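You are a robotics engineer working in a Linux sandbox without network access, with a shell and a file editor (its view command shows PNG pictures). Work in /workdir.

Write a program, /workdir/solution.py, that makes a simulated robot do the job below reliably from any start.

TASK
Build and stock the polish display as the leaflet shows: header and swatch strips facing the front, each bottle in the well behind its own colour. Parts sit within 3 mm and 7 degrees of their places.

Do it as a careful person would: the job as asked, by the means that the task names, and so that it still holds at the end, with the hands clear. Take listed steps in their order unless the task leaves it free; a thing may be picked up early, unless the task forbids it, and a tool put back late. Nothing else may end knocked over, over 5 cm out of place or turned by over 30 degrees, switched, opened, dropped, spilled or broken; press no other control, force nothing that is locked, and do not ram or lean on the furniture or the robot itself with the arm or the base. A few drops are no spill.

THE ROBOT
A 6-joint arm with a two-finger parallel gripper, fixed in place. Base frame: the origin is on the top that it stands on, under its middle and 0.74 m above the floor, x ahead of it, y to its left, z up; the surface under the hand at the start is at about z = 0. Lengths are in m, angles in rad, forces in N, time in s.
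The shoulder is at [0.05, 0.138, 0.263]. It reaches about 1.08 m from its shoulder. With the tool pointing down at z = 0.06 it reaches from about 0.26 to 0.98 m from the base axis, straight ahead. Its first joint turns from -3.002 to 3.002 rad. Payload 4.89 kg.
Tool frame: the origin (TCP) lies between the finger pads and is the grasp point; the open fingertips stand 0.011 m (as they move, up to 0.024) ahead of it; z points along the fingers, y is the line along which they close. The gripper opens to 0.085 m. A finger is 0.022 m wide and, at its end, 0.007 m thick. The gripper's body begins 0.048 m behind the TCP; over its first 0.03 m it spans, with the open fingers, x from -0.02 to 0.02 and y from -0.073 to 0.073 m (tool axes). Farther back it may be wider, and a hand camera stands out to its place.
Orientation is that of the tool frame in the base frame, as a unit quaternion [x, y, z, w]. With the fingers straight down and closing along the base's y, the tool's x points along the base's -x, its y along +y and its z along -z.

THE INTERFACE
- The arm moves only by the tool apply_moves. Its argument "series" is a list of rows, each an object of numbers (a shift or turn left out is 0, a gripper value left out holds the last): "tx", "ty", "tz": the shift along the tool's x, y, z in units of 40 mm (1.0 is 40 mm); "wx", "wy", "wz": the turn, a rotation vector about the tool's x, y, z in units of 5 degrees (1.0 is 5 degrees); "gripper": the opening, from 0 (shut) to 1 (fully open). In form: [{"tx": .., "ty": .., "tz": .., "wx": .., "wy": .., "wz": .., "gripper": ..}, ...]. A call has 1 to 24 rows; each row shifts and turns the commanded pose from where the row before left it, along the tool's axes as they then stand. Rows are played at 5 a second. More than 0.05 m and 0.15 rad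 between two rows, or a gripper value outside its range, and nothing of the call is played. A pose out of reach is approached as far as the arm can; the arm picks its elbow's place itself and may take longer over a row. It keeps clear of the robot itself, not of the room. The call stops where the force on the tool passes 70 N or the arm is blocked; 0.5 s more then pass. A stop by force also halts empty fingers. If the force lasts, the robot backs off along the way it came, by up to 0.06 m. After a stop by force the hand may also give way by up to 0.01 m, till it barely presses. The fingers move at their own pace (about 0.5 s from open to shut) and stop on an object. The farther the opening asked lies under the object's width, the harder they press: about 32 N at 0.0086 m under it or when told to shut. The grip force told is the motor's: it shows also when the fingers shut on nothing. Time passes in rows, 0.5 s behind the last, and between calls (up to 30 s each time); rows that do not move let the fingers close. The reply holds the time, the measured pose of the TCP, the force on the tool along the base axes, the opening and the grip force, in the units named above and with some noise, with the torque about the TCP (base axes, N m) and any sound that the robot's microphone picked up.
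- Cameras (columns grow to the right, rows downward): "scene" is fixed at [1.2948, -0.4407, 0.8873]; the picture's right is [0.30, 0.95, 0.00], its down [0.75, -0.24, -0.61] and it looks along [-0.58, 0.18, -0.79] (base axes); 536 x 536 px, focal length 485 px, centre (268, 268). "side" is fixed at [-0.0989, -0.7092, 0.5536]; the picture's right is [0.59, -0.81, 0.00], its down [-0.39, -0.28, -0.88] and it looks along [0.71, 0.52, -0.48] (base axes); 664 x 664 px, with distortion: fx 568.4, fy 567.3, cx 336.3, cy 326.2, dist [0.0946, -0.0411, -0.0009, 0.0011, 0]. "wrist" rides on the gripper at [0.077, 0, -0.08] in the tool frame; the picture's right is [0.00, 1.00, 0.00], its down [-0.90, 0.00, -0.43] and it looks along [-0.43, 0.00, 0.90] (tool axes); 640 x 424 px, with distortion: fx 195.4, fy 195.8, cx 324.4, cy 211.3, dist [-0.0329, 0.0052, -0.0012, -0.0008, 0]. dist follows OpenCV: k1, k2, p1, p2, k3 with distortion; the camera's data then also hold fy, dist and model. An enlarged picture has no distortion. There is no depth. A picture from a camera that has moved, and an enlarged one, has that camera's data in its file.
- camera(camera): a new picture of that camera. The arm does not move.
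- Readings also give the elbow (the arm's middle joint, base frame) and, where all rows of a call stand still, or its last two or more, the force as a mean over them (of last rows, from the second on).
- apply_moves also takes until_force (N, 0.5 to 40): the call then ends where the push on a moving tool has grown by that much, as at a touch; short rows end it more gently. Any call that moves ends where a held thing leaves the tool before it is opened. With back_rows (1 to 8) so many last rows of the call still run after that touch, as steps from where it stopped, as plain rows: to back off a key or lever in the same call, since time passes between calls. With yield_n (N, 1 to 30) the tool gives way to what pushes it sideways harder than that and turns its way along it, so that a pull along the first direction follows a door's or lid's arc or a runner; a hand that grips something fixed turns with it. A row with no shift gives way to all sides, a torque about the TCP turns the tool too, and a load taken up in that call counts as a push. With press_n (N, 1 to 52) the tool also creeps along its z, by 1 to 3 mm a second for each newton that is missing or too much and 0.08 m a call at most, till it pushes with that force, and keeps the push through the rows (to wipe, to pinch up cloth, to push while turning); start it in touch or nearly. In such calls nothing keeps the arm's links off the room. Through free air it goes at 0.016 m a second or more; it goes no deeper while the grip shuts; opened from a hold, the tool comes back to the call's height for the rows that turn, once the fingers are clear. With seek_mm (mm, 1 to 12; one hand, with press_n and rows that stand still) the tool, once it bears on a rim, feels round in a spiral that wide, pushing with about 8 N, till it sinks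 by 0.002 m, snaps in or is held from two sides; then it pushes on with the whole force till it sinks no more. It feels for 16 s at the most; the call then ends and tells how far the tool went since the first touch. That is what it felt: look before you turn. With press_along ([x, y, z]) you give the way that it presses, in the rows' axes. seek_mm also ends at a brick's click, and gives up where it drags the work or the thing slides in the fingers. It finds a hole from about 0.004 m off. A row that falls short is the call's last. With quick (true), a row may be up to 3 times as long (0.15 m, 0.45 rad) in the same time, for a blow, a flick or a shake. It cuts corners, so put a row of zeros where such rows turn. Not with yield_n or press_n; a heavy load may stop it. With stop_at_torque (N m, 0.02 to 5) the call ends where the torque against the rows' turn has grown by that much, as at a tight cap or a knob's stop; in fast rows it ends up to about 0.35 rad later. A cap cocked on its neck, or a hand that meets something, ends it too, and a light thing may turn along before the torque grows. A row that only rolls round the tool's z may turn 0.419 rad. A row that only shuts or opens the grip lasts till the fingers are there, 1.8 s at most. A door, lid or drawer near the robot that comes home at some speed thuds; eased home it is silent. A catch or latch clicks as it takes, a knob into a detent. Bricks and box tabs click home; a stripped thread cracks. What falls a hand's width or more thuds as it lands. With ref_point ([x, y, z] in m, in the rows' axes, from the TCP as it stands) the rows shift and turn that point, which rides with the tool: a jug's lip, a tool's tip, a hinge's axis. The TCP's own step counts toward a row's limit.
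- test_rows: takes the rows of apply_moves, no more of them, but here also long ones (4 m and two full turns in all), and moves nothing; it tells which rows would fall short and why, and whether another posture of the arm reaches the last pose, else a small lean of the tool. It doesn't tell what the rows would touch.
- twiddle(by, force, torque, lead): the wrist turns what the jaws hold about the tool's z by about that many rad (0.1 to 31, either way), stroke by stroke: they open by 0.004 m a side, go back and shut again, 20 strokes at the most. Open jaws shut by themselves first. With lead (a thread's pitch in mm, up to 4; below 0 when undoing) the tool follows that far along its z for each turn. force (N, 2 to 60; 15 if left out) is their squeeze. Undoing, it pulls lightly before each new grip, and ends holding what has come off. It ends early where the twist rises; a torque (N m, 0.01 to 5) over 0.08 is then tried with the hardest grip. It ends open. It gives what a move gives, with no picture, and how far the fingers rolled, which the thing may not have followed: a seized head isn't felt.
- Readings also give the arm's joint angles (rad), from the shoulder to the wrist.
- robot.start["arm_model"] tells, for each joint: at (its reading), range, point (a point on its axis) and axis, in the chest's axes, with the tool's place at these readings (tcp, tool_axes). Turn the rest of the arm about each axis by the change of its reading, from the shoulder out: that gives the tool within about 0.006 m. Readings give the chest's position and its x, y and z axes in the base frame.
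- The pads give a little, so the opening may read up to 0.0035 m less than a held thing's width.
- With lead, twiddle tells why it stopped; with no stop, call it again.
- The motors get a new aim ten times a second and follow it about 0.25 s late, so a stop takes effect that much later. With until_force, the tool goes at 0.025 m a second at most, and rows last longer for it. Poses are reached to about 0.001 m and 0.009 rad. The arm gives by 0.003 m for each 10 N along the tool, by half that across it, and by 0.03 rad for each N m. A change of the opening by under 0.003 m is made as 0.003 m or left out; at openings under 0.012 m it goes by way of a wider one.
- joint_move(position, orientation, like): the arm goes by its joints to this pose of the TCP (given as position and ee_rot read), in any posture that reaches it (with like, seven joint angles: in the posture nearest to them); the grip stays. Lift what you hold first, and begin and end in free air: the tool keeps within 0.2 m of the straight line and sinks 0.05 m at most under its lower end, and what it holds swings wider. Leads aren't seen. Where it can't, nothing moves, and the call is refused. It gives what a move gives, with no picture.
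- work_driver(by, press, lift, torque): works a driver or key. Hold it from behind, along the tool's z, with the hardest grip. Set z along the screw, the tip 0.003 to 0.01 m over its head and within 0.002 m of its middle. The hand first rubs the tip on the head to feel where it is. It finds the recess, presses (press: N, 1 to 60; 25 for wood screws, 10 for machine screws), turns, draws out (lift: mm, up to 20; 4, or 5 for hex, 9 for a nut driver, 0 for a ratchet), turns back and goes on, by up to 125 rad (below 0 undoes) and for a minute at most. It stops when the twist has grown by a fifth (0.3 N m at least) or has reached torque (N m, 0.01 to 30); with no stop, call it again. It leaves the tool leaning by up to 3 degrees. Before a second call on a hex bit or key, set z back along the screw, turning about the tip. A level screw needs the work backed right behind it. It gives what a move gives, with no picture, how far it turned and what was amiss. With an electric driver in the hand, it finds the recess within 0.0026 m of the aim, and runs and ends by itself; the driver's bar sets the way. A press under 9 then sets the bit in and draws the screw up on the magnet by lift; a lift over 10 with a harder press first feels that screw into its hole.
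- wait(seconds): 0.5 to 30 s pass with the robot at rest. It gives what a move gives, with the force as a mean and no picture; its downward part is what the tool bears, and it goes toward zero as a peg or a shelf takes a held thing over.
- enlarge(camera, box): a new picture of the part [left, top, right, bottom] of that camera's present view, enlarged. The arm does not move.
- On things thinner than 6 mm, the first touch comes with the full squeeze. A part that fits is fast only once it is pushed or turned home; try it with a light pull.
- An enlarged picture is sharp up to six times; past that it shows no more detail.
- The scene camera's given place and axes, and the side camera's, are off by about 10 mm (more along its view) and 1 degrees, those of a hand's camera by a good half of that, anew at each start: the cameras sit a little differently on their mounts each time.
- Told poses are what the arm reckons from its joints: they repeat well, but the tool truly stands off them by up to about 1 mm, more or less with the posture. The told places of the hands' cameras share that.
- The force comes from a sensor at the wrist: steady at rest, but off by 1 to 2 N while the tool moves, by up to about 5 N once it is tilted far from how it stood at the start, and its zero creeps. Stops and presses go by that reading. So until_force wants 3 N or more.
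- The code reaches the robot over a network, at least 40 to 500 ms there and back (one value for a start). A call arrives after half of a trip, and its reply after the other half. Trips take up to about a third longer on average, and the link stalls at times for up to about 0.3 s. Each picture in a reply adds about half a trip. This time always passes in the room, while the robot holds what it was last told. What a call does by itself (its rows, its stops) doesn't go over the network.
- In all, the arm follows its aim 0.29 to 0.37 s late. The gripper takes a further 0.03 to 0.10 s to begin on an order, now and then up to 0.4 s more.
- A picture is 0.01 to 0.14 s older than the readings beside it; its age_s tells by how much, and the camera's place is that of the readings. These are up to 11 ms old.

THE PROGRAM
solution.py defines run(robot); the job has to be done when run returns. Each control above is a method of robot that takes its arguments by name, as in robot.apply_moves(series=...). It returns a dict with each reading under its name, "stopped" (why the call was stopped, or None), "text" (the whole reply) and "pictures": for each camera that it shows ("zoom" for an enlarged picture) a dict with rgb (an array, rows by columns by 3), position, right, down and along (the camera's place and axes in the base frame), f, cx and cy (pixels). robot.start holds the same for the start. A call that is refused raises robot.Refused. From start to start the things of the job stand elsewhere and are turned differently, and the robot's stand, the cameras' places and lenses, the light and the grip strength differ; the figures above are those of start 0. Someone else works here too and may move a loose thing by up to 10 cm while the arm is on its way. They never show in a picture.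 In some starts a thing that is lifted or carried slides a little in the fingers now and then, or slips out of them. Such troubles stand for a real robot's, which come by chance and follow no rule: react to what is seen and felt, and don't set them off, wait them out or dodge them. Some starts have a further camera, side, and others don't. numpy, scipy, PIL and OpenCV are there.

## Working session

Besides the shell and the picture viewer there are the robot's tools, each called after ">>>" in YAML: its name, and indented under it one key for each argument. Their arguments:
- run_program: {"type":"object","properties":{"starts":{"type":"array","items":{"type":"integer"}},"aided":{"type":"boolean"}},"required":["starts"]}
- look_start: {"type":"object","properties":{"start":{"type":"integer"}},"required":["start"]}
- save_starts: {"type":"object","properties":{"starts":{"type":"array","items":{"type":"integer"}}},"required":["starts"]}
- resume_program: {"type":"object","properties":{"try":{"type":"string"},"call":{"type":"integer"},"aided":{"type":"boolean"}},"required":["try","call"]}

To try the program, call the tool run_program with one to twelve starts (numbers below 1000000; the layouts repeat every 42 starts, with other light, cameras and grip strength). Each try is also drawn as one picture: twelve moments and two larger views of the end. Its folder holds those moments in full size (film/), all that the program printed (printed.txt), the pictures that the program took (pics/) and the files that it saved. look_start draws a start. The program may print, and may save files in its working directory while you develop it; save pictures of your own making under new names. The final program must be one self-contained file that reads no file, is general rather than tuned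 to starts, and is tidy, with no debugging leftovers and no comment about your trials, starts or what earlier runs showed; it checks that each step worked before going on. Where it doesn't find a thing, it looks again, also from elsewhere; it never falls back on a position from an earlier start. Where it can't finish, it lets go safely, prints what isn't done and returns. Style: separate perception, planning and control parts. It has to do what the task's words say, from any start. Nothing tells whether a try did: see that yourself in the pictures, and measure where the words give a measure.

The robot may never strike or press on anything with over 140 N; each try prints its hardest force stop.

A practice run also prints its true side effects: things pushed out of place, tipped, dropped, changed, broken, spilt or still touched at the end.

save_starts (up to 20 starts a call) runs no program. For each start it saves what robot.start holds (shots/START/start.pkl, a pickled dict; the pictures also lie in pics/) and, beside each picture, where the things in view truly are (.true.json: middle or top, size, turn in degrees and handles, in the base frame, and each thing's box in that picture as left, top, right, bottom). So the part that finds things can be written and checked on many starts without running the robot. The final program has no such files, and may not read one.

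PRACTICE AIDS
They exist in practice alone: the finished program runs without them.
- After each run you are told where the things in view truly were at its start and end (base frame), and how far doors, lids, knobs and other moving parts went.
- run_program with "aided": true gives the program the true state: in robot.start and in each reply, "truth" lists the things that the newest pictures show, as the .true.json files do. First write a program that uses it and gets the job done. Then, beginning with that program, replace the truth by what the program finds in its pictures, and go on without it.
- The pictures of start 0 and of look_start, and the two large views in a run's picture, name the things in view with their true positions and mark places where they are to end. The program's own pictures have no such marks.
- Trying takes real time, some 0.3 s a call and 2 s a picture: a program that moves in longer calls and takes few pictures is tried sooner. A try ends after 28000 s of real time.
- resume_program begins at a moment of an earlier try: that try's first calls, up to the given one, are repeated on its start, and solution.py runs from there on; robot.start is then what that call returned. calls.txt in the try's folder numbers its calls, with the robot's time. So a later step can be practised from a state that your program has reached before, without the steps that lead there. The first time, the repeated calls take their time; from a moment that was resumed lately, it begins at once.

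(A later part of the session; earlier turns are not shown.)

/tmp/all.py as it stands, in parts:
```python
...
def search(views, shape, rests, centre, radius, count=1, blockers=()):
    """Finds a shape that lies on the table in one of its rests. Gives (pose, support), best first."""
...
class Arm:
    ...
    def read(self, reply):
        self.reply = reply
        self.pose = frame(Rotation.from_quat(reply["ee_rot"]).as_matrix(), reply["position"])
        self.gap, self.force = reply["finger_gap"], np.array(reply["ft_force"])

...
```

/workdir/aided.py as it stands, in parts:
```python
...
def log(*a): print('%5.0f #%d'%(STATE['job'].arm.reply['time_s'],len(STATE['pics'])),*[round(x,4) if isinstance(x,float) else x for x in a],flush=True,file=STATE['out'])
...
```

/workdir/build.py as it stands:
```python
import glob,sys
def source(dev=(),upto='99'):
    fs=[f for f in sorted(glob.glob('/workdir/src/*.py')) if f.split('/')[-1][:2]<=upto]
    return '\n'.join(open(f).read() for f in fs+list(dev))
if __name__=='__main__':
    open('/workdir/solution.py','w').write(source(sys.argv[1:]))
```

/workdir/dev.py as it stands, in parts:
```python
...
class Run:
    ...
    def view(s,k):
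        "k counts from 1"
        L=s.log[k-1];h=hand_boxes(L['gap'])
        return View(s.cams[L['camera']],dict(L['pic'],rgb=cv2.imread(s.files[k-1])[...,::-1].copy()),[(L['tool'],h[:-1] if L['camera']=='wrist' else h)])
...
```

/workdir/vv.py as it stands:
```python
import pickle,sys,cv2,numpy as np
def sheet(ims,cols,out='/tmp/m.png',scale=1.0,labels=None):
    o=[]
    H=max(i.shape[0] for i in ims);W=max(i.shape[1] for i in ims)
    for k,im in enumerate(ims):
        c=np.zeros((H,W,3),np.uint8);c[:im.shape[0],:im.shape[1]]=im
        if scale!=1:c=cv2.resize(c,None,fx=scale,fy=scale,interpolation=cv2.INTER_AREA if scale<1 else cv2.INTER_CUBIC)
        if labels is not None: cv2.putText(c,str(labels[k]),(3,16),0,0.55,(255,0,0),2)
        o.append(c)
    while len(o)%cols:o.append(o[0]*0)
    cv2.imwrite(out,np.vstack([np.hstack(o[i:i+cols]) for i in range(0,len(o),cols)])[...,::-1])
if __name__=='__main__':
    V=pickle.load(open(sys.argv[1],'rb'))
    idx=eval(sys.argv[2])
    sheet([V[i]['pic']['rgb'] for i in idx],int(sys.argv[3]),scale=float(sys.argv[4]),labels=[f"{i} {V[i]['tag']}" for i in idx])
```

```bash
cd /workdir && cut -c1-200 runs/014_start29/log.txt; echo ------; grep -v "EXP" runs/014_start21/log.txt | cut -c1-170 | awk 'NR<400' | grep -v "display" | head -150
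```

```text
   28 #9 calibrated (635.9 -197.4 -0.7 | -174.7 -0.2 0.2) 0.4706 [-8.61  1.88 -6.84  0.58  0.71  0.02]
   56 #21 calibrated (635.9 -197.3 -0.4 | -174.9 -0.2 0.2) 0.4383 [-9.59  1.2  -7.3   0.48  0.81  0.22]
   60 #28 pick side (920.6 -204.7 4.0 | -5.3 0.0 0.1) (-0.5 1.2 -0.0 | -0.3 0.0 0.1) 0.52 tilt (13.8 0.0 97.6 | 0.0 -5.0 180.0)
   66 #28   gripped 0.008 28.5 [-0.5  0.4  0.4] [-0.14 -0.2  -0.1  -0.05 -0.05 -0.05]
   69 #28   lifted 0.008 [ 0.3  0.4 -1.1] [-0.06, 0.03, -0.02]
   69 #31   in hand (0.1 0.2 -1.1 | -0.2 0.2 -0.1) 0.51
   69 #31     truth stepped side [-0.07 -1.4   1.42] yaw 0.5 tilt 0
   83 #32   display (-0.5 -0.2 -0.1 | 0.2 0.0 -0.0) 0.43
   83 #35   in hand (0.7 0.0 0.1 | 0.2 -0.2 0.1) 0.57
   83 #35     truth stepped side [-0.25 -0.3   1.08] yaw -0.1 tilt 0
   88 #35   EXP plain 0 0 (0.4 -0.4 18.3 | -0.2 -0.1 0.1) -> (3.9 0.1 8.7 | -0.2 -0.4 0.0) [-0.1 -1.8 -0.3] [-0.18, -0.02, 0.02] 2.4s stopped in row 9: the force on the tool changed by as much a
   92 #36   display (0.2 -0.1 -0.1 | -0.0 0.0 -0.0) 0.42
   92 #39   in hand (-3.5 -0.0 0.9 | 0.1 2.7 -0.0) 0.56
   92 #39     truth stepped side [-0.12 -0.09  1.01] yaw 0.3 tilt 3
   97 #39   EXP plain 0 1.3 (0.6 0.6 17.5 | -0.2 -0.3 -0.1) -> (4.8 1.1 7.6 | -0.2 -0.4 -0.1) [ 0.  -1.3 -0.6] [-0.08, 0.0, 0.01] 2.5s stopped in row 10: the force on the tool changed by as much 
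  101 #40   display (-0.3 0.0 0.0 | -0.0 0.0 -0.0) 0.45
  101 #43   in hand (-5.4 0.0 2.0 | 0.0 3.8 0.0) 0.53
  101 #43     truth stepped side [-0.18 -0.42  1.35] yaw -0.2 tilt 4
  106 #43   EXP yield 0 1.3 (-0.6 1.1 18.5 | -0.1 0.2 -0.2) -> (0.2 1.2 12.2 | -0.2 0.4 -0.0) [-0.3  0.1  0.4] [-0.11, -0.03, 0.01] 2.2s stopped in row 8: the force on the tool changed by as much a
  110 #44   display (0.0 0.5 0.0 | -0.0 0.0 -0.0) 0.51
  110 #47   in hand (-0.3 -0.2 -0.8 | -0.1 0.2 0.0) 0.6
  110 #47     truth stepped side [ 0.32 -0.6   1.74] yaw 0.0 tilt 1
  115 #47   EXP plain 1.5 0 (1.5 0.4 17.9 | 0.3 -0.2 0.1) -> (1.2 0.4 9.1 | 0.1 -0.5 -0.0) [-0.1  0.6 -0.8] [0.01, 0.01, 0.01] 2.4s stopped in row 9: the force on the tool changed by as much a
  118 #48   display (-0.0 -0.4 0.0 | -0.0 0.0 -0.0) 0.51
  118 #51   in hand (-0.3 0.0 0.6 | -0.0 0.1 0.0) 0.59
  118 #51     truth stepped side [ 0.64 -0.46  1.71] yaw -0.4 tilt 1
  124 #51   EXP yield 1.5 0 (1.3 0.0 18.0 | -0.3 0.5 -0.0) -> (0.7 0.7 10.8 | -0.1 0.2 0.1) [-0.3  1.6 -0.1] [0.13, 0.01, 0.0] 2.2s stopped in row 9: the force on the tool changed by as much a
  127 #52   display (-0.2 0.5 -0.0 | 0.0 0.0 -0.0) 0.51
  127 #55   in hand (0.7 0.0 -0.9 | -0.0 -0.5 0.0) 0.58
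  127 #55     truth stepped side [ 0.65 -0.64  2.35] yaw -0.2 tilt 1
  137 #55   EXP seek 0 2.5 (1.1 2.3 17.9 | -0.2 0.0 -0.1) -> (1.4 -0.2 -1.5 | -0.3 -0.4 -0.5) [0.3 0.9 0.3] [-0.09, 0.02, 0.02] 6.6s time_s: 136.8 | position: [0.7529, -0.2265, 0.1022] | ee_rot: [0.73
  140 #56   display (0.3 0.1 0.0 | 0.0 0.0 -0.0) 0.5
  140 #59   in hand (-0.7 0.0 0.3 | 0.1 0.6 0.1) 0.56
  140 #59     truth stepped side [ 0.36 -0.34  2.12] yaw -0.2 tilt 1
  143 #59   over (0.4 0.5 17.6 | -0.2 -0.2 -0.0) [-0.1  0.3 -0.4] [-0.04, -0.01, 0.01]
  146 #59   down True (0.3 0.2 -1.3 | -0.1 0.1 -0.2) [-0.7  0.1  5.4] [-0.1, 0.08, 0.02] None
  150 #60   seated (0.1 0.2 -0.0 | -0.1 0.1 0.5) 0.5
  150 #60     truth stepped side [-0.07 -0.78  0.83] yaw -0.3 tilt 0
  150 #60 SETBACK no way to take it time_s: 150.4
position: [0.7516, -0.2253, 0.1486]
ee_rot: [0.734, -0.672, 0.075, 0.073]
ft_force: [0.3, 0.7, -0.5]
mean force: [0.25, 0.6, -0.31]
ft_torque: [-0.13, 0.04, -0.02]
finger_gap: 0.0224
grasp_force: 0.0
joint angles: [-0.438, 0.691, 0.0, 1.459, 2.25, 1.754, -2.107]
elbow: [0.3079, -0.109, 0.5908]
chest position: [0.0002, 0.0, 0.263]
chest axes: [[1.0, 0.0, 0.0], [0.0, 1.0, 0.0], [0.0, 0.0, 1.0]]
------
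   37 #9 calibrated (616.3 -195.4 0.1 | 4.6 -0.0 0.0) 0.5149 [-3.49 -0.2  -0.34 -0.36  0.39  0.17]
   79 #21 calibrated (616.5 -195.4 -0.2 | 4.9 0.0 0.0) 0.5051 [-4.65  0.38 -0.08 -0.27  0.67 -0.03]
   88 #28 pick side (908.8 -200.7 4.0 | 0.1 0.0 -0.1) (0.8 -0.7 0.0 | 0.1 0.0 -0.1) 0.72 tilt (13.8 0.0 97.6 | 0.0 -5.0 180.0)
   97 #28   gripped 0.008 22.0 [-0.8  0.2  0.5] [-0.43  0.04 -0.11  0.01  0.05  0.06]
  100 #28   lifted 0.008 [-0.1 -0.1 -0.9] [-0.02, -0.02, -0.01]
  100 #31   in hand (-0.1 0.2 -0.3 | -0.0 0.1 -0.0) 0.59
  100 #31     truth stepped side [-0.91  0.19  0.18] yaw 0.0 tilt 0
  111 #35   in hand (-0.1 -0.3 -0.0 | 0.3 0.1 -0.0) 0.69
  111 #35     truth stepped side [-0.69  0.02  0.45] yaw -0.1 tilt 0
  124 #39   in hand (-0.5 0.3 -0.4 | -0.0 0.2 0.1) 0.68
  124 #39     truth stepped side [-0.48 -0.25  0.54] yaw -0.6 tilt 1
  137 #43   in hand (-1.9 0.1 0.9 | -0.1 1.3 -0.0) 0.67
  137 #43     truth stepped side [-0.74 -0.47  0.26] yaw -0.3 tilt 1
  150 #47   in hand (-1.0 0.1 0.6 | 0.1 1.0 0.1) 0.66
  150 #47     truth stepped side [-0.64 -0.41  0.43] yaw -0.6 tilt 1
  164 #51   in hand (0.1 -0.0 0.2 | 0.1 -0.0 0.1) 0.67
  164 #51     truth stepped side [-0.45  0.09  0.23] yaw -0.7 tilt 1
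  177 #55   in hand (-0.1 0.2 -0.4 | 0.1 -0.0 0.1) 0.63
  177 #55     truth stepped side [-0.43  0.19 -0.1 ] yaw 0.2 tilt 1
  195 #59   in hand (-5.1 -0.1 1.8 | -0.1 3.7 -0.1) 0.65
  195 #59     truth stepped side [-0.64 -0.07  0.47] yaw -0.6 tilt 3
  201 #59   over (-0.0 -0.3 18.0 | -0.1 0.1 -0.2) [-0.2 -1.5 -1.2] [0.18, -0.03, 0.01]
  204 #59   down False (-0.1 -0.2 11.8 | -0.1 0.0 -0.2) [-0.5 -0.7 -1. ] [0.07, -0.08, 0.01] stopped in row 8: the force on the tool changed by as much as was asked; the 
  208 #59   over (1.1 1.4 17.7 | -0.1 -0.3 0.2) [-0.6 -1.1 -1.2] [0.14, -0.09, -0.01]
  211 #59   down False (0.8 -0.4 11.5 | -0.0 0.1 -0.1) [-1.2 -1.7 -0.4] [0.1, 0.0, 0.02] stopped in row 8: the force on the tool changed by as much as was asked; the comm
  216 #59   over (-1.6 -0.2 17.8 | -0.1 0.1 -0.2) [-0.4 -1.  -1.4] [0.12, -0.05, -0.01]
  218 #59   down False (-0.5 0.3 11.8 | 0.4 0.2 -0.0) [-0.5  1.4  0.5] [0.18, -0.07, 0.02] stopped in row 8: the force on the tool changed by as much as was asked; the co
  223 #59   over (-1.6 0.7 17.9 | -0.3 0.1 -0.0) [-0.3 -0.7 -1.3] [0.07, -0.04, 0.0]
  225 #59   down False (-1.2 0.2 11.7 | 0.2 0.5 0.0) [-0.3 -0.8 -0.4] [0.09, -0.06, 0.01] stopped in row 7: the force on the tool changed by as much as was asked; the com
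  230 #59   over (-0.9 -0.4 18.0 | 0.2 -0.2 0.1) [-0.6 -0.9 -1.1] [0.1, -0.09, -0.03]
  232 #59   down False (-0.3 -0.4 12.1 | -0.3 -0.3 0.2) [-0.7 -0.4  0.8] [0.15, -0.04, 0.03] stopped in row 8: the force on the tool changed by as much as was asked; the 
  239 #60   seated (0.1 0.6 0.0 | 0.1 0.0 -0.0) 0.73
  239 #60     truth stepped side [-0.3   0.14 -0.02] yaw 0.2 tilt 0
  246 #61 pick side (1008.1 -253.9 4.0 | -0.0 -0.0 -0.1) (0.1 -0.9 0.0 | -0.0 -0.0 -0.1) 0.7 tilt (5.5 0.0 99.1 | 0.0 -25.0 180.0)
  254 #61   gripped 0.008 22.2 [-0.6  1.3  0.8] [-0.07  0.66  0.61  0.05 -0.04 -0.09]
  257 #61   lifted 0.008 [-0.4  1.2 -1. ] [-0.21, -0.06, -0.06]
  257 #64   in hand (0.7 -0.1 -0.4 | -0.1 -0.2 0.0) 0.6
  257 #64     truth stepped side [-0.7   0.18  0.06] yaw 0.0 tilt 0
  270 #68   in hand (-1.9 0.3 -0.8 | 0.1 0.9 -0.0) 0.62
  270 #68     truth stepped side [ 0.55 -0.27  1.16] yaw 0.4 tilt 1
  276 #68   over (-0.4 -0.1 18.4 | -0.1 0.2 -0.2) [-1.  -1.2 -0.6] [0.1, -0.13, -0.06]
  279 #68   down False (-1.9 -0.4 8.5 | -0.1 0.1 -0.1) [-1.  -2.5 -2. ] [-0.03, -0.16, -0.06] stopped in row 9: the force on the tool changed by as much as was asked; the
  284 #68   over (2.4 0.9 17.7 | -0.1 -0.2 0.2) [-0.9 -1.5 -1. ] [0.17, -0.13, -0.09]
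  286 #68   down False (2.5 -0.1 10.6 | -0.0 -0.5 -0.1) [-1.  -0.6 -0.8] [0.04, -0.14, -0.05] stopped in row 8: the force on the tool changed by as much as was asked; the
  291 #68   over (-1.4 0.1 17.8 | 0.0 0.7 0.1) [-1.  -1.4 -1.3] [0.17, -0.14, -0.07]
  294 #68   down False (-0.5 -0.2 8.1 | 0.1 -0.7 0.1) [-0.8 -1.2 -1. ] [0.13, -0.1, -0.05] stopped in row 9: the force on the tool changed by as much as was asked; the co
  298 #68   over (0.6 0.5 18.3 | 0.1 0.5 -0.3) [-0.5 -0.8 -1.1] [0.08, -0.07, -0.04]
  301 #68   down False (0.7 1.1 7.4 | 0.1 -0.4 -0.0) [-0.6 -1.  -1.4] [0.09, -0.14, -0.05] stopped in row 10: the force on the tool changed by as much as was asked; the c
  306 #68   over (-0.1 -0.3 18.3 | 0.0 0.6 -0.0) [-0.9 -0.7 -1.1] [0.05, -0.13, -0.06]
  309 #68   down False (0.3 -1.3 6.5 | -0.2 -0.6 0.1) [-1.7 -0.5  1.4] [0.27, -0.03, -0.05] stopped in row 11: the force on the tool changed by as much as was asked; the 
  315 #69   seated (1.2 0.4 -0.0 | 0.1 -0.0 0.1) 0.5
  315 #69     truth stepped side [2.03 0.31 6.81] yaw 0.3 tilt 7
  323 #70 pick tier (914.0 -428.5 15.7 | -174.7 -0.0 0.0) (0.0 0.5 -0.3 | 0.3 -0.0 0.0) 0.64 tilt (5.4 -0.0 24.4 | 180.0 -15.0 180.0)
  330 #70   gripped 0.0529 22.4 [-0.6  0.5  0.6] [ 0.27  0.67 -0.4   0.22  0.2  -0.06]
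  333 #70   lifted 0.0529 [-0.7  0.8 -1.8] [-0.13, -0.09, -0.03]
  333 #73   in hand (-0.2 -0.1 -0.2 | 0.0 0.0 0.0) 0.61
  348 #77   in hand (-0.5 -0.1 0.3 | -0.1 3.1 0.0) 0.61
  362 #81   in hand (-0.2 0.1 0.4 | 0.0 1.3 -0.0) 0.61
  375 #85   in hand (-0.2 -0.1 -0.1 | -0.1 1.3 0.0) 0.61
  389 #89   in hand (0.0 0.2 0.3 | 0.1 0.7 -0.0) 0.61
  403 #93   in hand (-0.1 -0.2 -0.0 | -0.1 1.0 0.0) 0.62
  417 #97   in hand (-0.1 0.1 0.1 | 0.2 1.0 -0.0) 0.63
  444 #101   in hand (-0.0 0.0 0.8 | 0.1 -0.3 -0.0) 0.61
  450 #101   over (0.2 -0.1 15.9 | -0.0 -0.2 -0.2) [-0.6 -1.  -2.1] [0.08, -0.06, 0.0]
  453 #101   down True (0.5 -0.3 -0.4 | 0.1 -0.1 0.1) [-1.8 -0.4  6.4] [0.3, 0.06, 0.01] None
  459 #102   seated (0.6 -0.3 -0.3 | -0.1 -0.1 -0.1) 0.62
  470 #103 pick tier (957.5 -320.3 16.0 | -0.2 -0.0 -0.0) (-0.5 -0.3 -0.0 | -0.2 -0.0 -0.0) 0.02 tilt (-5.4 0.0 24.4 | 0.0 -15.0 180.0)
  478 #103   gripped 0.0 12.1 [-1.   1.2  2.7] [-0.39 -0.21 -0.16 -0.07 -0.18 -0.11]
  481 #103   lifted 0.0 [-0.5  0.1 -0.6] [-0.06, -0.08, -0.01]
  481 #106   in hand (10.7 -0.0 14.2 | 0.0 -3.9 0.0) 0.08
  491 #110   in hand (-10.7 0.3 -9.0 | 0.1 -1.3 -0.0) 0.19
  497 #110   over (0.0 -0.5 16.1 | -0.0 -0.0 -0.1) [-0.5 -0.3 -0.4] [-0.02, -0.08, 0.02]
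  500 #110   down True (-0.3 0.0 -4.1 | -0.0 -0.0 -0.1) [-0.3 -0.2 -0.4] [-0.01, -0.05, 0.02] None
  505 #111   seated (0.0 -0.2 0.1 | 0.1 -0.0 -0.2) 0.18
  512 #112 pick cream (653.8 -356.1 4.0 | -1.5 -0.0 -0.1) (0.8 -0.1 -0.0 | -0.5 -0.0 -0.1) 0.86 tilt (-4.3 0.0 39.3 | 0.0 -10.0 180.0)
  518 #112   gripped 0.0041 18.1 [-0.5  0.1 -0.3] [-0.39  0.54  0.2   0.2  -0.25  0.06]
  522 #112   lifted 0.0041 [-0.7 -0.2 -1. ] [-0.02, -0.12, 0.0]
  522 #115   in hand (-0.3 0.1 -0.2 | 0.1 -3.0 -0.1) 0.77
  522 #115     truth cream swatch strip [0.07 0.03 0.97] yaw 0.4 tilt 0
  528 #119   in hand (0.2 0.1 -0.3 | -0.0 0.3 -0.0) 0.81
  528 #119     truth cream swatch strip [ 0.5  -0.01  1.  ] yaw 0.1 tilt 3
  541 #123   in hand (0.6 -0.1 0.5 | 0.0 -0.1 -0.0) 0.79
  541 #123     truth cream swatch strip [-0.05 -0.05  0.26] yaw 0.2 tilt 1
  554 #127   in hand (0.6 -0.1 -2.3 | -0.3 0.4 -0.0) 0.81
  554 #127     truth cream swatch strip [-1.02  0.49  2.34] yaw 0.3 tilt 1
  567 #131   in hand (-0.8 -0.1 0.4 | 0.2 1.8 -0.0) 0.81
  567 #131     truth cream swatch strip [-0.64  0.18  2.54] yaw 0.2 tilt 2
  580 #135   in hand (0.3 0.1 -0.8 | -0.0 -0.2 -0.0) 0.8
  580 #135     truth cream swatch strip [-1.06  0.34  3.09] yaw 0.2 tilt 1
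  594 #139   in hand (-0.1 0.1 1.2 | 0.0 0.1 0.0) 0.75
  594 #139     truth cream swatch strip [-0.77 -0.16  2.23] yaw 0.1 tilt 1
  610 #143   in hand (-0.1 -0.2 0.5 | 0.0 -0.1 0.0) 0.79
  610 #143     truth cream swatch strip [-1.09 -0.3   2.27] yaw -0.1 tilt 0
  616 #143   over (0.1 -0.3 12.3 | -0.3 -0.1 -0.2) [-0.6  0.1 -0.4] [-0.05, -0.1, 0.03]
  618 #143   down False (0.4 -0.2 4.4 | -0.1 -0.1 -0.2) [-0.9  0.2 -0.4] [0.02, -0.23, 0.06] stopped in row 8: the force on the tool changed by as much as was asked; the 
  623 #143   over (0.6 0.8 11.6 | 0.3 0.3 0.1) [-0.8 -0.3 -1.5] [-0.01, -0.16, 0.01]
  625 #143   down False (0.9 0.1 4.1 | 0.2 0.1 0.1) [-1.1  0.2 -0.6] [-0.07, -0.11, 0.02] stopped in row 8: the force on the tool changed by as much as was asked; the com
  630 #143   over (-0.4 0.1 11.9 | -0.1 0.1 0.1) [-0.7 -0.2 -1.3] [0.0, -0.13, 0.01]
  633 #143   down True (0.4 0.3 1.1 | -0.1 -0.0 0.0) [1.9 2.2 9.2] [-0.01, 0.0, 0.03] None
  638 #144   seated (0.0 0.1 0.0 | 0.0 -0.0 -0.1) 0.78
  638 #144     truth cream swatch strip [-0.4  -0.03  3.38] yaw 0.1 tilt 2
  643 #145 pick silver (651.9 -424.5 4.0 | -1.4 -0.0 -0.1) (-0.1 -0.5 -0.0 | -0.4 -0.0 -0.1) 0.83 tilt (-4.3 0.0 39.3 | 0.0 -10.0 180.0)
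  650 #145   gripped 0.0041 18.6 [-0.9  0.6  0.3] [-0.33  0.03 -0.21  0.24 -0.02 -0.01]
  654 #145   lifted 0.0041 [-0.8  0.  -0.9] [-0.03, -0.14, 0.0]
  654 #148   in hand (0.6 0.1 -1.3 | -0.0 -0.2 -0.1) 0.74
  654 #148     truth silver swatch strip [-0.18  0.38  1.61] yaw 0.4 tilt 1
  660 #152   in hand (-0.7 0.1 2.2 | 0.1 -1.1 -0.0) 0.73
  660 #152     truth silver swatch strip [ 0.21  0.18 -1.  ] yaw 0.1 tilt 0
  666 #152   over (-0.3 -0.2 12.3 | -0.0 -0.0 0.0) [-0.8  0.4 -0.9] [-0.09, -0.15, 0.0]
  669 #152   down True (0.7 -0.5 0.2 | -0.0 -0.4 0.0) [-2.5  1.9  8.7] [-0.04, -0.32, 0.03] None
  674 #153   seated (0.8 -0.7 -0.1 | -0.0 -0.0 -0.1) 0.81
  674 #153     truth silver swatch strip [0.7  0.19 0.13] yaw 0.1 tilt 0
  680 #154 pick gold (652.8 -390.4 4.0 | -1.4 -0.0 -0.1) (0.3 -0.4 -0.0 | -0.4 -0.0 -0.1) 0.85 tilt (-4.3 0.0 39.3 | 0.0 -10.0 180.0)
  687 #154   gripped 0.0041 18.3 [-1.   0.2 -0.2] [-0.33  0.17 -0.08  0.3  -0.02  0.08]
  690 #154   lifted 0.0041 [-1.   0.4 -1.4] [-0.1, -0.17, 0.0]
  690 #157   in hand (0.4 0.1 -1.2 | 0.2 -0.0 -0.0) 0.71
  690 #157     truth cream swatch strip [-31.74 109.75 -16.23] yaw 6.4 tilt 2
  698 #161   in hand (-0.1 -0.0 0.1 | -0.2 0.4 -0.0) 0.7
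  698 #161     truth silver swatch strip [  2.09 -54.84 -62.93] yaw 0.6 tilt 0
  703 #161   over (0.3 -0.2 12.2 | 0.0 -0.0 0.0) [-0.7  0.2 -0.8] [-0.07, -0.14, 0.02]
  706 #161   down True (0.0 -0.5 -4.7 | 0.0 -0.0 0.0) [-0.8  0.2 -0.7] [-0.07, -0.13, 0.02] None
  711 #162   seated (0.9 0.2 -0.0 | -0.4 -0.0 -0.0) 0.28
  711 #162     truth silver swatch strip [  0.55 -55.41 -34.76] yaw 0.0 tilt 0
  719 #163 pick red (218.4 -168.3 4.0 | 120.3 -0.0 -0.0) (1.0 0.2 0.0 | 0.3 -0.0 -0.0) 0.56 tilt (-6.4 0.0 74.7 | 0.0 -15.0 180.0)
  726 #163   gripped 0.0168 21.8 [-1.5 -1.2 -0.9] [-0.11 -0.12 -0.32 -0.28 -0.01  0.03]
  730 #163   lifted 0.0168 [-1.1 -1.1 -1.7] [0.15, -0.14, -0.07]
  730 #166   in hand (0.4 0.4 2.4 | 0.0 0.8 -0.0) 0.63
  730 #166     truth red lacquer bottle [-2.1  -0.39 -2.36] yaw -119.2 tilt 1
  742 #170   in hand (0.3 -0.2 1.9 | 0.0 0.4 -0.0) 0.72
  742 #170     truth red lacquer bottle [-2.15  0.24 -3.95] yaw -118.7 tilt 1
  756 #174   in hand (0.1 0.1 -0.9 | 0.0 -0.4 0.0) 0.72
  756 #174     truth red lacquer bottle [-2.38 -0.46 -3.31] yaw -118.8 tilt 1
  768 #178   in hand (-0.5 -0.3 1.2 | 0.0 1.0 -0.0) 0.7
  768 #178     truth red lacquer bottle [-2.29  0.31 -3.8 ] yaw -118.3 tilt 0
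  781 #182   in hand (-0.4 0.1 0.5 | 0.0 0.7 -0.0) 0.72
  781 #182     truth red lacquer bottle [-2.44 -0.17 -4.52] yaw -118.3 tilt 1
  794 #186   in hand (-0.5 0.1 -2.4 | 0.0 -0.2 0.0) 0.71
  794 #186     truth red lacquer bottle [-2.29 -0.22 -2.89] yaw -116.8 tilt 0
  808 #190   in hand (-0.4 -0.1 1.2 | 0.0 0.6 -0.0) 0.73
  808 #190     truth red lacquer bottle [-1.54  0.19 -4.1 ] yaw -117.4 tilt 1
  839 #194   in hand (2.2 -0.2 3.4 | -0.0 -2.4 -0.1) 0.51
  839 #194     truth red lacquer bottle [-1.71 -0.04 -4.03] yaw -110.2 tilt 6
  845 #194   over (-9.7 10.3 233.7 | -0.2 0.2 -0.0) [-0.5  0.5 -1.6] [-0.15, -0.07, 0.02]
  848 #194   down True (-9.2 7.8 143.4 | -0.2 0.2 -0.0) [-0.9  0.2 -1.1] [-0.1, -0.14, 0.05] None
  853 #194   over (-8.1 10.1 237.3 | -0.2 0.2 -0.0) [-0.7  0.5 -1.5] [-0.14, -0.09, 0.04]
  856 #194   down True (-5.6 5.9 141.7 | -0.2 0.2 -0.0) [-0.5  0.3 -0.9] [-0.09, -0.06, 0.04] None
  861 #194   over (-12.3 9.3 237.3 | -0.2 0.2 -0.0) [-0.4  0.3 -1.3] [-0.1, -0.05, 0.03]
  864 #194   down True (-9.7 8.2 141.9 | 0.3 -0.5 0.0) [-0.8  0.1 -0.7] [-0.05, -0.11, 0.05] None
  868 #194   over (-9.1 13.0 236.0 | 0.3 -0.5 0.0) [-0.7  0.  -1.5] [-0.09, -0.11, 0.04]
  872 #194   down True (-8.0 8.9 141.6 | -0.2 0.2 -0.0) [-0.7  0.1 -0.9] [-0.07, -0.11, 0.06] None
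```

View /workdir/runs/013_start0/film.png

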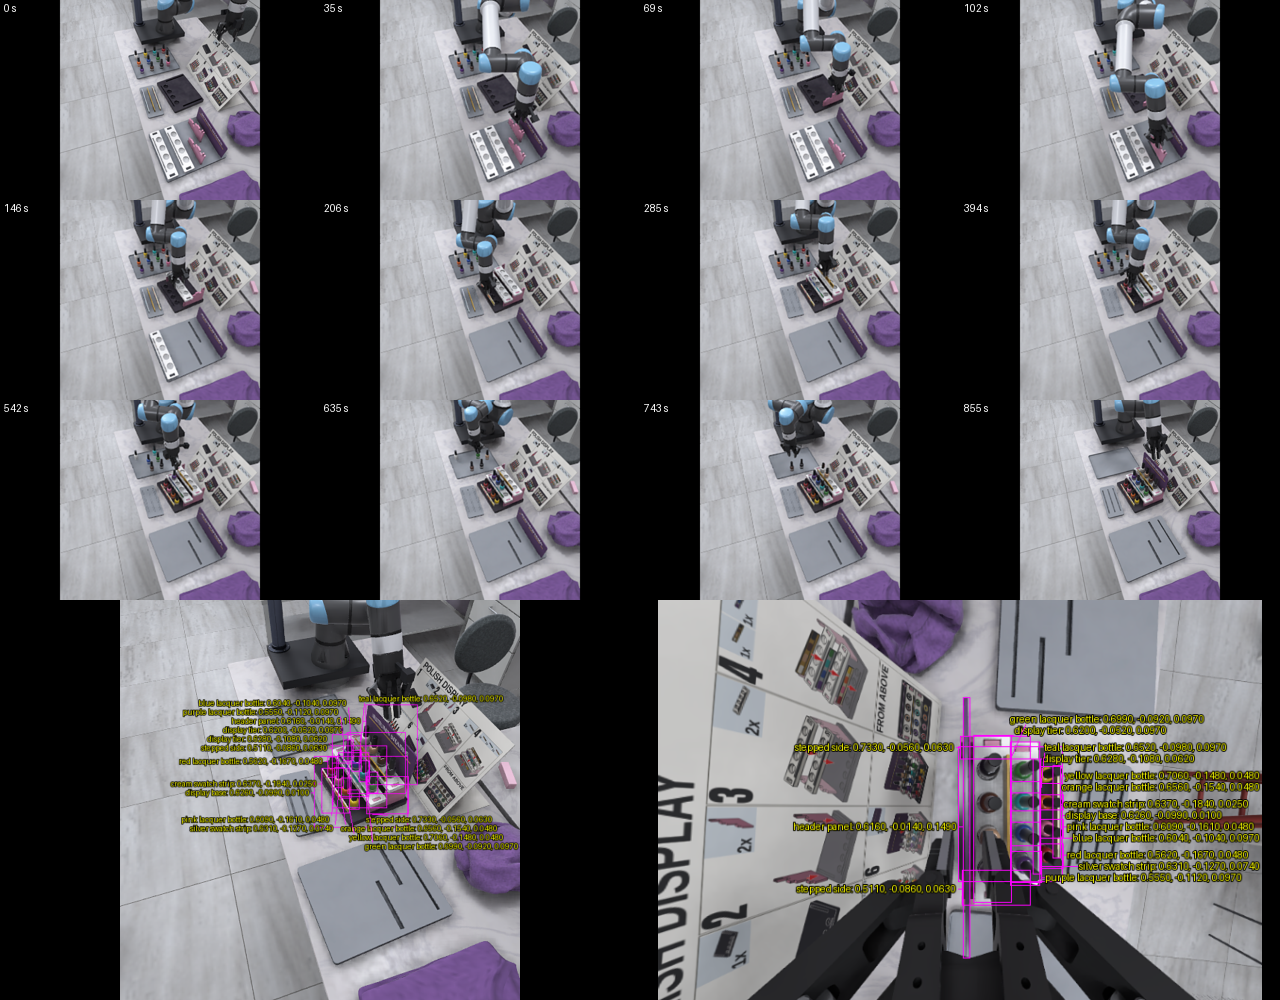

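```bash
cd /workdir && grep -n "EXP" runs/014_start21/log.txt | cut -c1-190 | sed 's/stopped in row/row/; s/the force on the tool changed.*//' ; echo; grep -A14 "pick red" runs/014_start8/log.txt | cut -c1-200; grep "EXP" runs/014_start8/log.txt | tail -6 | cut -c1-260; tail -30 runs/014_start21/calls.txt | cut -c1-200
```

```text
11:  119 #35   EXP plain 0 0 (-0.0 0.0 17.5 | -0.1 -0.1 -0.3) -> (0.1 -0.6 12.3 | 0.0 0.2 -0.1) [-0.2 -0.2  0.7] [0.03, -0.01, 0.04] 2.4s row 8: 
15:  132 #39   EXP plain 0 1.3 (-0.7 2.3 17.6 | -0.2 0.1 0.3) -> (0.6 1.2 11.1 | -0.4 -0.2 -0.1) [0.5 1.9 1.6] [0.12, -0.04, -0.01] 2.6s row 8: 
19:  145 #43   EXP yield 0 1.3 (-0.5 1.0 18.2 | -0.1 0.2 -0.2) -> (0.7 0.2 10.6 | -0.3 0.1 -0.2) [ 0.   0.3 -0.1] [0.09, -0.08, 0.03] 2.6s row 9: 
23:  159 #47   EXP plain 1.5 0 (0.8 0.6 18.0 | -0.2 0.1 0.2) -> (0.8 0.5 0.2 | -0.2 0.2 0.3) [-2.1  1.   9.1] [0.08, 0.12, 0.06] 3.3s 
27:  172 #51   EXP yield 1.5 0 (1.7 -0.6 18.2 | 0.3 -0.1 -0.4) -> (0.3 0.1 11.1 | 0.1 0.2 0.3) [-0.4 -1.  -1.2] [0.06, 0.0, 0.01] 2.5s row 8: 
31:  191 #55   EXP seek 0 2.5 (0.6 1.8 18.7 | 0.1 -0.3 -0.1) -> (4.4 1.2 3.9 | 0.1 1.9 -0.1) [-0.4 -1.6  0. ] [0.1, -0.12, 0.0] 7.9s time_s: 190.7 | position: [0.7235, -0.1376, 0.1071] | ee_
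75:  357 #77   EXP plain 0 0 (0.5 0.5 16.9 | -0.4 -0.3 0.2) -> (-0.3 -0.0 5.9 | 0.1 -0.1 -0.1) [-1.5 -0.7 -2.1] [0.11, -0.19, -0.03] 2.7s row 9: 
79:  371 #81   EXP plain 0 1.3 (-0.5 0.7 17.2 | -0.0 0.5 -0.1) -> (1.0 0.9 2.5 | 0.0 -0.0 0.1) [-0.4 -3.2  0.2] [0.03, -0.02, -0.16] 3.2s row 10: 
83:  384 #85   EXP yield 0 1.3 (-0.2 1.0 15.6 | -0.1 0.2 -0.1) -> (0.9 1.0 2.1 | -0.2 0.4 -0.1) [-0.9 -0.9  0.4] [0.1, -0.14, -0.03] 3.1s row 10: 
87:  398 #89   EXP plain 1.5 0 (1.0 0.1 15.5 | 0.1 0.4 0.0) -> (1.9 0.4 2.3 | -0.2 0.2 0.2) [-1.1 -1.   0.4] [0.11, -0.05, -0.04] 3.2s row 10: 
91:  412 #93   EXP yield 1.5 0 (2.0 -0.4 16.1 | -0.1 -0.0 -0.1) -> (2.3 -0.6 2.4 | 0.0 0.1 -0.1) [-1.4 -0.6  0.1] [0.09, -0.12, 0.0] 3.1s row 10: 
95:  439 #97   EXP seek 0 2.5 (0.6 1.9 16.1 | -0.1 -0.1 0.0) -> (3.1 -1.3 -0.7 | -0.1 0.2 0.9) [-2.2  0.5  0. ] [0.04, -0.15, -0.05] 16.8s time_s: 439.2 | position: [0.6228, -0.2059, 0.0792]
123:  536 #119   EXP plain 0 0 (-0.6 0.0 11.8 | 0.1 0.5 -0.2) -> (-0.0 -0.0 -0.8 | 0.1 -0.4 0.0) [-6.9 -0.2  7.9] [0.08, -0.13, 0.05] 2.7s 
127:  549 #123   EXP plain 0 1.3 (0.1 1.2 12.1 | 0.1 0.2 -0.1) -> (0.8 1.0 -0.5 | 0.1 -0.2 0.0) [-3.1  0.1  7.3] [0.04, -0.27, 0.03] 2.7s 
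131:  562 #127   EXP yield 0 1.3 (-0.2 1.6 12.7 | -0.2 0.2 -0.4) -> (0.2 0.6 0.2 | -0.2 0.3 -0.5) [ 1.3 -0.2  7.6] [0.05, 0.08, 0.0] 2.6s 
135:  576 #131   EXP plain 1.5 0 (2.0 0.8 12.6 | -0.0 -0.1 -0.1) -> (1.4 0.1 3.5 | -0.0 -0.1 -0.1) [-1.   0.7 -0.5] [-0.01, -0.16, 0.02] 2.6s row 8: 
139:  589 #135   EXP yield 1.5 0 (1.8 -0.3 12.3 | -0.0 -0.0 0.1) -> (1.8 -0.4 3.2 | -0.0 -0.1 0.2) [-0.8  0.5  0.6] [-0.03, -0.18, 0.05] 2.7s row 8: 
143:  605 #139   EXP seek 0 2.5 (-0.3 2.6 12.2 | 0.0 0.2 0.1) -> (0.5 0.7 -2.5 | 0.2 -0.0 -0.2) [-0.6 -0.4  1.4] [-0.05, 0.08, -0.04] 5.9s time_s: 605.1 | position: [0.6199, -0.2794, 0.0501]
187:  751 #170   EXP plain 0 0 (-0.4 -0.5 15.0 | 0.1 0.2 0.0) -> (1.8 0.8 4.1 | -0.3 -0.4 0.2) [-0.8 -0.7  0.2] [-0.12, -0.13, 0.04] 2.9s row 9: 
191:  764 #174   EXP plain 0 1.3 (-0.1 1.1 14.4 | 0.2 -0.0 0.1) -> (0.3 1.0 10.2 | 0.2 -0.1 0.2) [-1.1 -0.4 -1.5] [-0.1, -0.15, 0.06] 2.3s row 7: 
195:  776 #178   EXP yield 0 1.3 (-0.5 1.4 15.5 | -0.2 0.3 0.1) -> (0.5 1.5 12.5 | -0.3 -0.3 0.1) [-1.4  0.3 -0.3] [-0.1, -0.11, 0.05] 2.1s row 7: 
199:  790 #182   EXP plain 1.5 0 (1.4 0.1 16.8 | -0.2 -0.2 0.1) -> (2.9 0.9 5.4 | -0.2 -0.2 0.2) [-0.4 -0.4  1.1] [-0.1, -0.22, 0.08] 2.9s row 9: 
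203:  803 #186   EXP yield 1.5 0 (1.0 0.2 23.5 | -0.1 0.4 0.1) -> (1.2 2.7 11.7 | -0.1 0.1 0.5) [ 0.8  0.2 -0.3] [-0.1, -0.25, 0.06] 2.8s row 9: 
207:  834 #190   EXP seek 0 2.5 (-1.9 4.4 47.6 | -0.1 -0.1 -0.2) -> (-4.1 5.9 12.6 | 0.6 0.1 -0.3) [-0.3  1.4  6. ] [-0.07, -0.04, 0.03] 20.6s time_s: 834.0 | position: [0.5425, -0.2542, 0.0

  612 #163 pick red (191.7 -117.5 4.0 | 120.0 -0.0 -0.0) (0.5 -0.0 0.0 | 0.0 -0.0 -0.0) 0.61 tilt (-12.3 0.0 74.9 | 0.0 -30.0 180.0)
  620 #163   gripped 0.0168 27.0 [-0.2 -1.1  0.4] [-1.06 -0.16  0.18  0.01 -0.3   0.01]
  623 #163   lifted 0.0168 [-0.7 -0.8 -0.4] [0.08, -0.15, -0.11]
  623 #166   in hand (-8.7 0.5 -8.3 | -0.0 5.4 -0.0) 0.67
  623 #166     truth red lacquer bottle [ 3.88 -1.22  8.66] yaw -123.0 tilt 1
  631 #167   display (-0.4 0.2 -0.0 | -0.2 -0.0 -0.0) 0.41
  631 #170   in hand (-15.4 -0.1 4.2 | -0.0 5.3 0.0) 0.56
  631 #170     truth red lacquer bottle [15.27 -0.27 13.83] yaw -115.7 tilt 20
  639 #170   EXP plain 0 0 (2.7 2.0 9.1 | -0.2 0.3 0.2) -> (0.8 -0.1 -5.3 | 0.2 -0.2 0.2) [-0.1 -7.2  2.9] [-0.04, -0.07, -0.06] 2.8s 
  644 #171   display (1.2 0.8 -0.0 | 0.6 0.0 0.0) 0.1
  644 #174   in hand (-3.3 0.2 -1.6 | -0.0 8.5 -0.0) 0.18
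  644 #174     truth red lacquer bottle [ 8.37 -0.86 21.04] yaw -96.9 tilt 74
  652 #174   EXP plain 0 1.3 (-0.2 1.6 13.8 | -0.3 0.1 -0.1) -> (-0.4 1.3 -4.2 | -0.3 0.1 -0.1) [-0.2 -0.8  1.1] [-0.12, -0.09, -0.09] 2.8s 
  657 #175   display (0.5 -0.4 -0.0 | 0.6 -0.0 -0.0) 0.11
  657 #178   in hand (-17.0 0.2 12.8 | 0.0 10.3 -0.0) 0.34
  639 #170   EXP plain 0 0 (2.7 2.0 9.1 | -0.2 0.3 0.2) -> (0.8 -0.1 -5.3 | 0.2 -0.2 0.2) [-0.1 -7.2  2.9] [-0.04, -0.07, -0.06] 2.8s 
  652 #174   EXP plain 0 1.3 (-0.2 1.6 13.8 | -0.3 0.1 -0.1) -> (-0.4 1.3 -4.2 | -0.3 0.1 -0.1) [-0.2 -0.8  1.1] [-0.12, -0.09, -0.09] 2.8s 
  665 #178   EXP yield 0 1.3 (-0.5 1.1 14.2 | -0.1 0.2 -0.1) -> (-0.7 1.2 -3.8 | -0.1 0.2 -0.1) [-0.4 -0.7  1.2] [-0.16, -0.11, -0.13] 2.8s 
  677 #182   EXP plain 1.5 0 (0.4 0.2 14.4 | 0.0 -0.4 0.1) -> (-1.9 -0.3 0.9 | -0.3 -0.3 -0.2) [-0.2 -3.6  4.2] [-0.13, -0.11, -0.12] 3.0s stopped in row 9: the force on the tool changed by as much a
  690 #186   EXP yield 1.5 0 (-5.2 4.1 36.9 | 0.2 4.1 -0.1) -> (1.4 -0.0 -4.1 | 0.3 0.4 0.2) [-0.2 -0.5  2.1] [-0.23, -0.11, -0.13] 3.7s 
  718 #190   EXP seek 0 2.5 (3.6 0.8 13.7 | -0.3 -0.4 -0.1) -> (5.1 -0.1 -31.9 | -1.5 -0.2 0.2) [-0.3  0.   2.7] [-0.06, -0.09, -0.14] 18.3s time_s: 717.8 | position: [0.5225, -0.2255, 0.0475] | ee_rot: [0.604, 0.612, 0.356, -0.366] | ft_force: [-0.3, 0.0, 2.7
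582 859.2 s apply_moves
583 860.6 s wait
584 863.7 s apply_moves
585 865.4 s apply_moves
586 867.0 s apply_moves
587 868.4 s wait
588 871.5 s apply_moves
589 873.2 s apply_moves
590 874.8 s apply_moves
591 876.2 s wait
592 879.3 s apply_moves
593 881.0 s apply_moves
594 882.5 s apply_moves
595 884.3 s apply_moves
596 885.7 s wait
597 886.1 s enlarge
598 886.8 s test_rows
599 887.3 s test_rows
600 892.6 s apply_moves
601 894.0 s wait
602 894.4 s enlarge
603 896.3 s apply_moves
604 898.8 s apply_moves
605 900.2 s wait
606 901.6 s apply_moves
607 903.5 s apply_moves
608 904.9 s wait
609 905.3 s enlarge
610 905.9 s enlarge
611 906.6 s enlarge
```

```bash
cd /workdir && python - <<'E'
import re
for r in ('014_start21','014_start8'):
    L=open(f'runs/{r}/calls.txt').read().split('\n')
    print(len(L))
    for l in L:
        m=re.search(r'(\d+\.?\d*) s',l)
        if 'seek' in l: print(l[:300])
E
head -5 runs/014_start21/calls.txt | cut -c1-300
```

```text
612
594
1 1.5 s apply_moves
2 2.0 s test_rows
3 7.8 s apply_moves
4 9.3 s apply_moves
5 10.7 s wait
```

```bash
cd /workdir && grep -B1 -A1 "seated" runs/014_start8/log.txt | cut -c1-130 | head -24; cat > /tmp/t1.py <<'E'
exec(open('/workdir/dev.py').read())
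R=Run('014_start21')
prev=None
for k,L in enumerate(R.log[:104],1):
    t=[(np.round(x['centre'],3).tolist(),x['yaw']) for x in L['truth'] if 'tier' in x['name'] and x['centre'][1]>-0.41 and x['centre'][0]>0.9 and x['centre'][2]<0.03]
    if t and t!=prev: print(k,L['tag'],L['tool'][:3,3],t);prev=t
print([ (k,L['tag'],L['camera']) for k,L in enumerate(R.log[:28],1)])
print(R.log[30]['truth'][0])
ims=[cv2.resize(R.view(k).rgb,(480,int(480*R.view(k).rgb.shape[0]/R.view(k).rgb.shape[1]))) for k,L in enumerate(R.log[:28],1) if L['tag']=='zone']
print([R.view(k).rgb.shape for k,L in enumerate(R.log[:28],1)])
H=max(i.shape[0] for i in ims);ims=[np.pad(i,((0,H-i.shape[0]),(0,4),(0,0))) for i in ims]
cv2.imwrite('/tmp/m.png',np.vstack([np.hstack(ims[0::2]),np.hstack(ims[1::2])])[...,::-1])
E
python /tmp/t1.py
```

```text
  190 #59   down True (0.6 0.2 0.1 | -0.2 0.1 0.5) [-1.5  3.3 10.1] [-0.14, 0.03, -0.04] None
  195 #60   seated (0.5 0.4 0.1 | -0.1 0.0 -0.1) 0.66
  195 #60     truth stepped side [ 0.24 -0.15 -0.12] yaw 0.4 tilt 0
--
  264 #68   down False (1.2 -0.2 3.1 | -0.2 -0.1 0.4) [ 0.3 -0.5  1. ] [0.1, -0.02, 0.0] stopped in row 12: the force on the tool 
  268 #69   seated (1.4 -1.5 0.1 | -0.3 0.0 -0.8) 0.47
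  268 #69     truth stepped side [-1.88 -0.15  6.68] yaw -0.6 tilt 7
--
  380 #101   down True (1.0 -0.0 -0.6 | 0.2 -0.0 0.3) [-0.9  0.8  7.1] [0.17, -0.15, 0.0] None
  385 #102   seated (0.7 -0.3 -0.6 | 0.2 0.1 -0.0) 0.65
  385 #102     truth display tier [ 0.96  0.14 -0.5 ] yaw 0.4 tilt 0
--
  419 #110   down True (0.8 -0.2 -0.1 | 0.1 -0.1 -0.1) [-1.1  0.7  6.9] [0.05, -0.02, -0.02] None
  425 #111   seated (0.3 0.1 -0.2 | 0.1 0.1 0.1) 0.62
  425 #111     truth display tier [ 0.13  0.37 -0.19] yaw 0.2 tilt 0
--
  532 #143   down True (1.8 -0.3 0.4 | -0.2 -0.3 -0.3) [5.2 1.1 9.8] [0.08, -0.02, -0.03] None
  537 #144   seated (-0.2 -0.5 0.0 | -0.1 -0.0 0.0) 0.84
  537 #144     truth cream swatch strip [-0.86  0.22  3.34] yaw 0.4 tilt 2
--
  566 #152   down False (0.4 -0.5 1.2 | -0.1 -0.4 0.1) [-0.6  0.   1.8] [0.01, -0.18, -0.01] stopped in row 8: the force on the to
  570 #153   seated (0.9 -0.3 -0.1 | 0.1 -0.0 0.0) 0.83
  570 #153     truth silver swatch strip [ 0.67 -0.87  0.06] yaw 0.3 tilt 0
--
1 base [ 0.59 -0.19  0.33] [([0.958, -0.32, 0.023], 0.0)]
103 pick [ 0.95 -0.32  0.07] [([0.967, -0.393, 0.023], 4.0)]
[(1, 'base', 'wrist'), (2, 'leaflet', 'wrist'), (3, 'leaflet', 'wrist'), (4, 'base', 'wrist'), (5, 'base', 'wrist'), (6, 'base', 'wrist'), (7, 'base', 'wrist'), (8, 'leaflet', 'wrist'), (9, 'leaflet', 'wrist'), (10, 'zone', 'wrist'), (11, 'base', 'wrist'), (12, 'zone', 'wrist'), (13, 'base', 'wrist'), (14, 'zone', 'wrist'), (15, 'base', 'wrist'), (16, 'zone', 'wrist'), (17, 'base', 'wrist'), (18, 'zone', 'wrist'), (19, 'base', 'wrist'), (20, 'zone', 'wrist'), (21, 'base', 'wrist'), (22, 'scenecal', 'scene'), (23, 'scenecal', 'scene'), (24, 'scenecal', 'scene'), (25, 'scenecal', 'side'), (26, 'scenecal', 'side'), (27, 'scenecal', 'side'), (28, 'pick', 'wrist')]
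{'name': 'display base', 'centre': [0.616, -0.195, 0.01], 'size': [0.256, 0.2, 0.02], 'yaw': 5.0, 'tilt': 0, 'foot_top_z': [0.0, 0.02]}
[(422, 640, 3), (422, 640, 3), (422, 640, 3), (422, 640, 3), (422, 640, 3), (422, 640, 3), (422, 640, 3), (422, 640, 3), (422, 640, 3), (422, 640, 3), (422, 640, 3), (422, 640, 3), (422, 640, 3), (422, 640, 3), (422, 640, 3), (422, 640, 3), (422, 640, 3), (422, 640, 3), (422, 640, 3), (422, 640, 3), (422, 640, 3), (536, 536, 3), (536, 536, 3), (536, 536, 3), (664, 664, 3), (664, 664, 3), (664, 664, 3), (422, 640, 3)]
```

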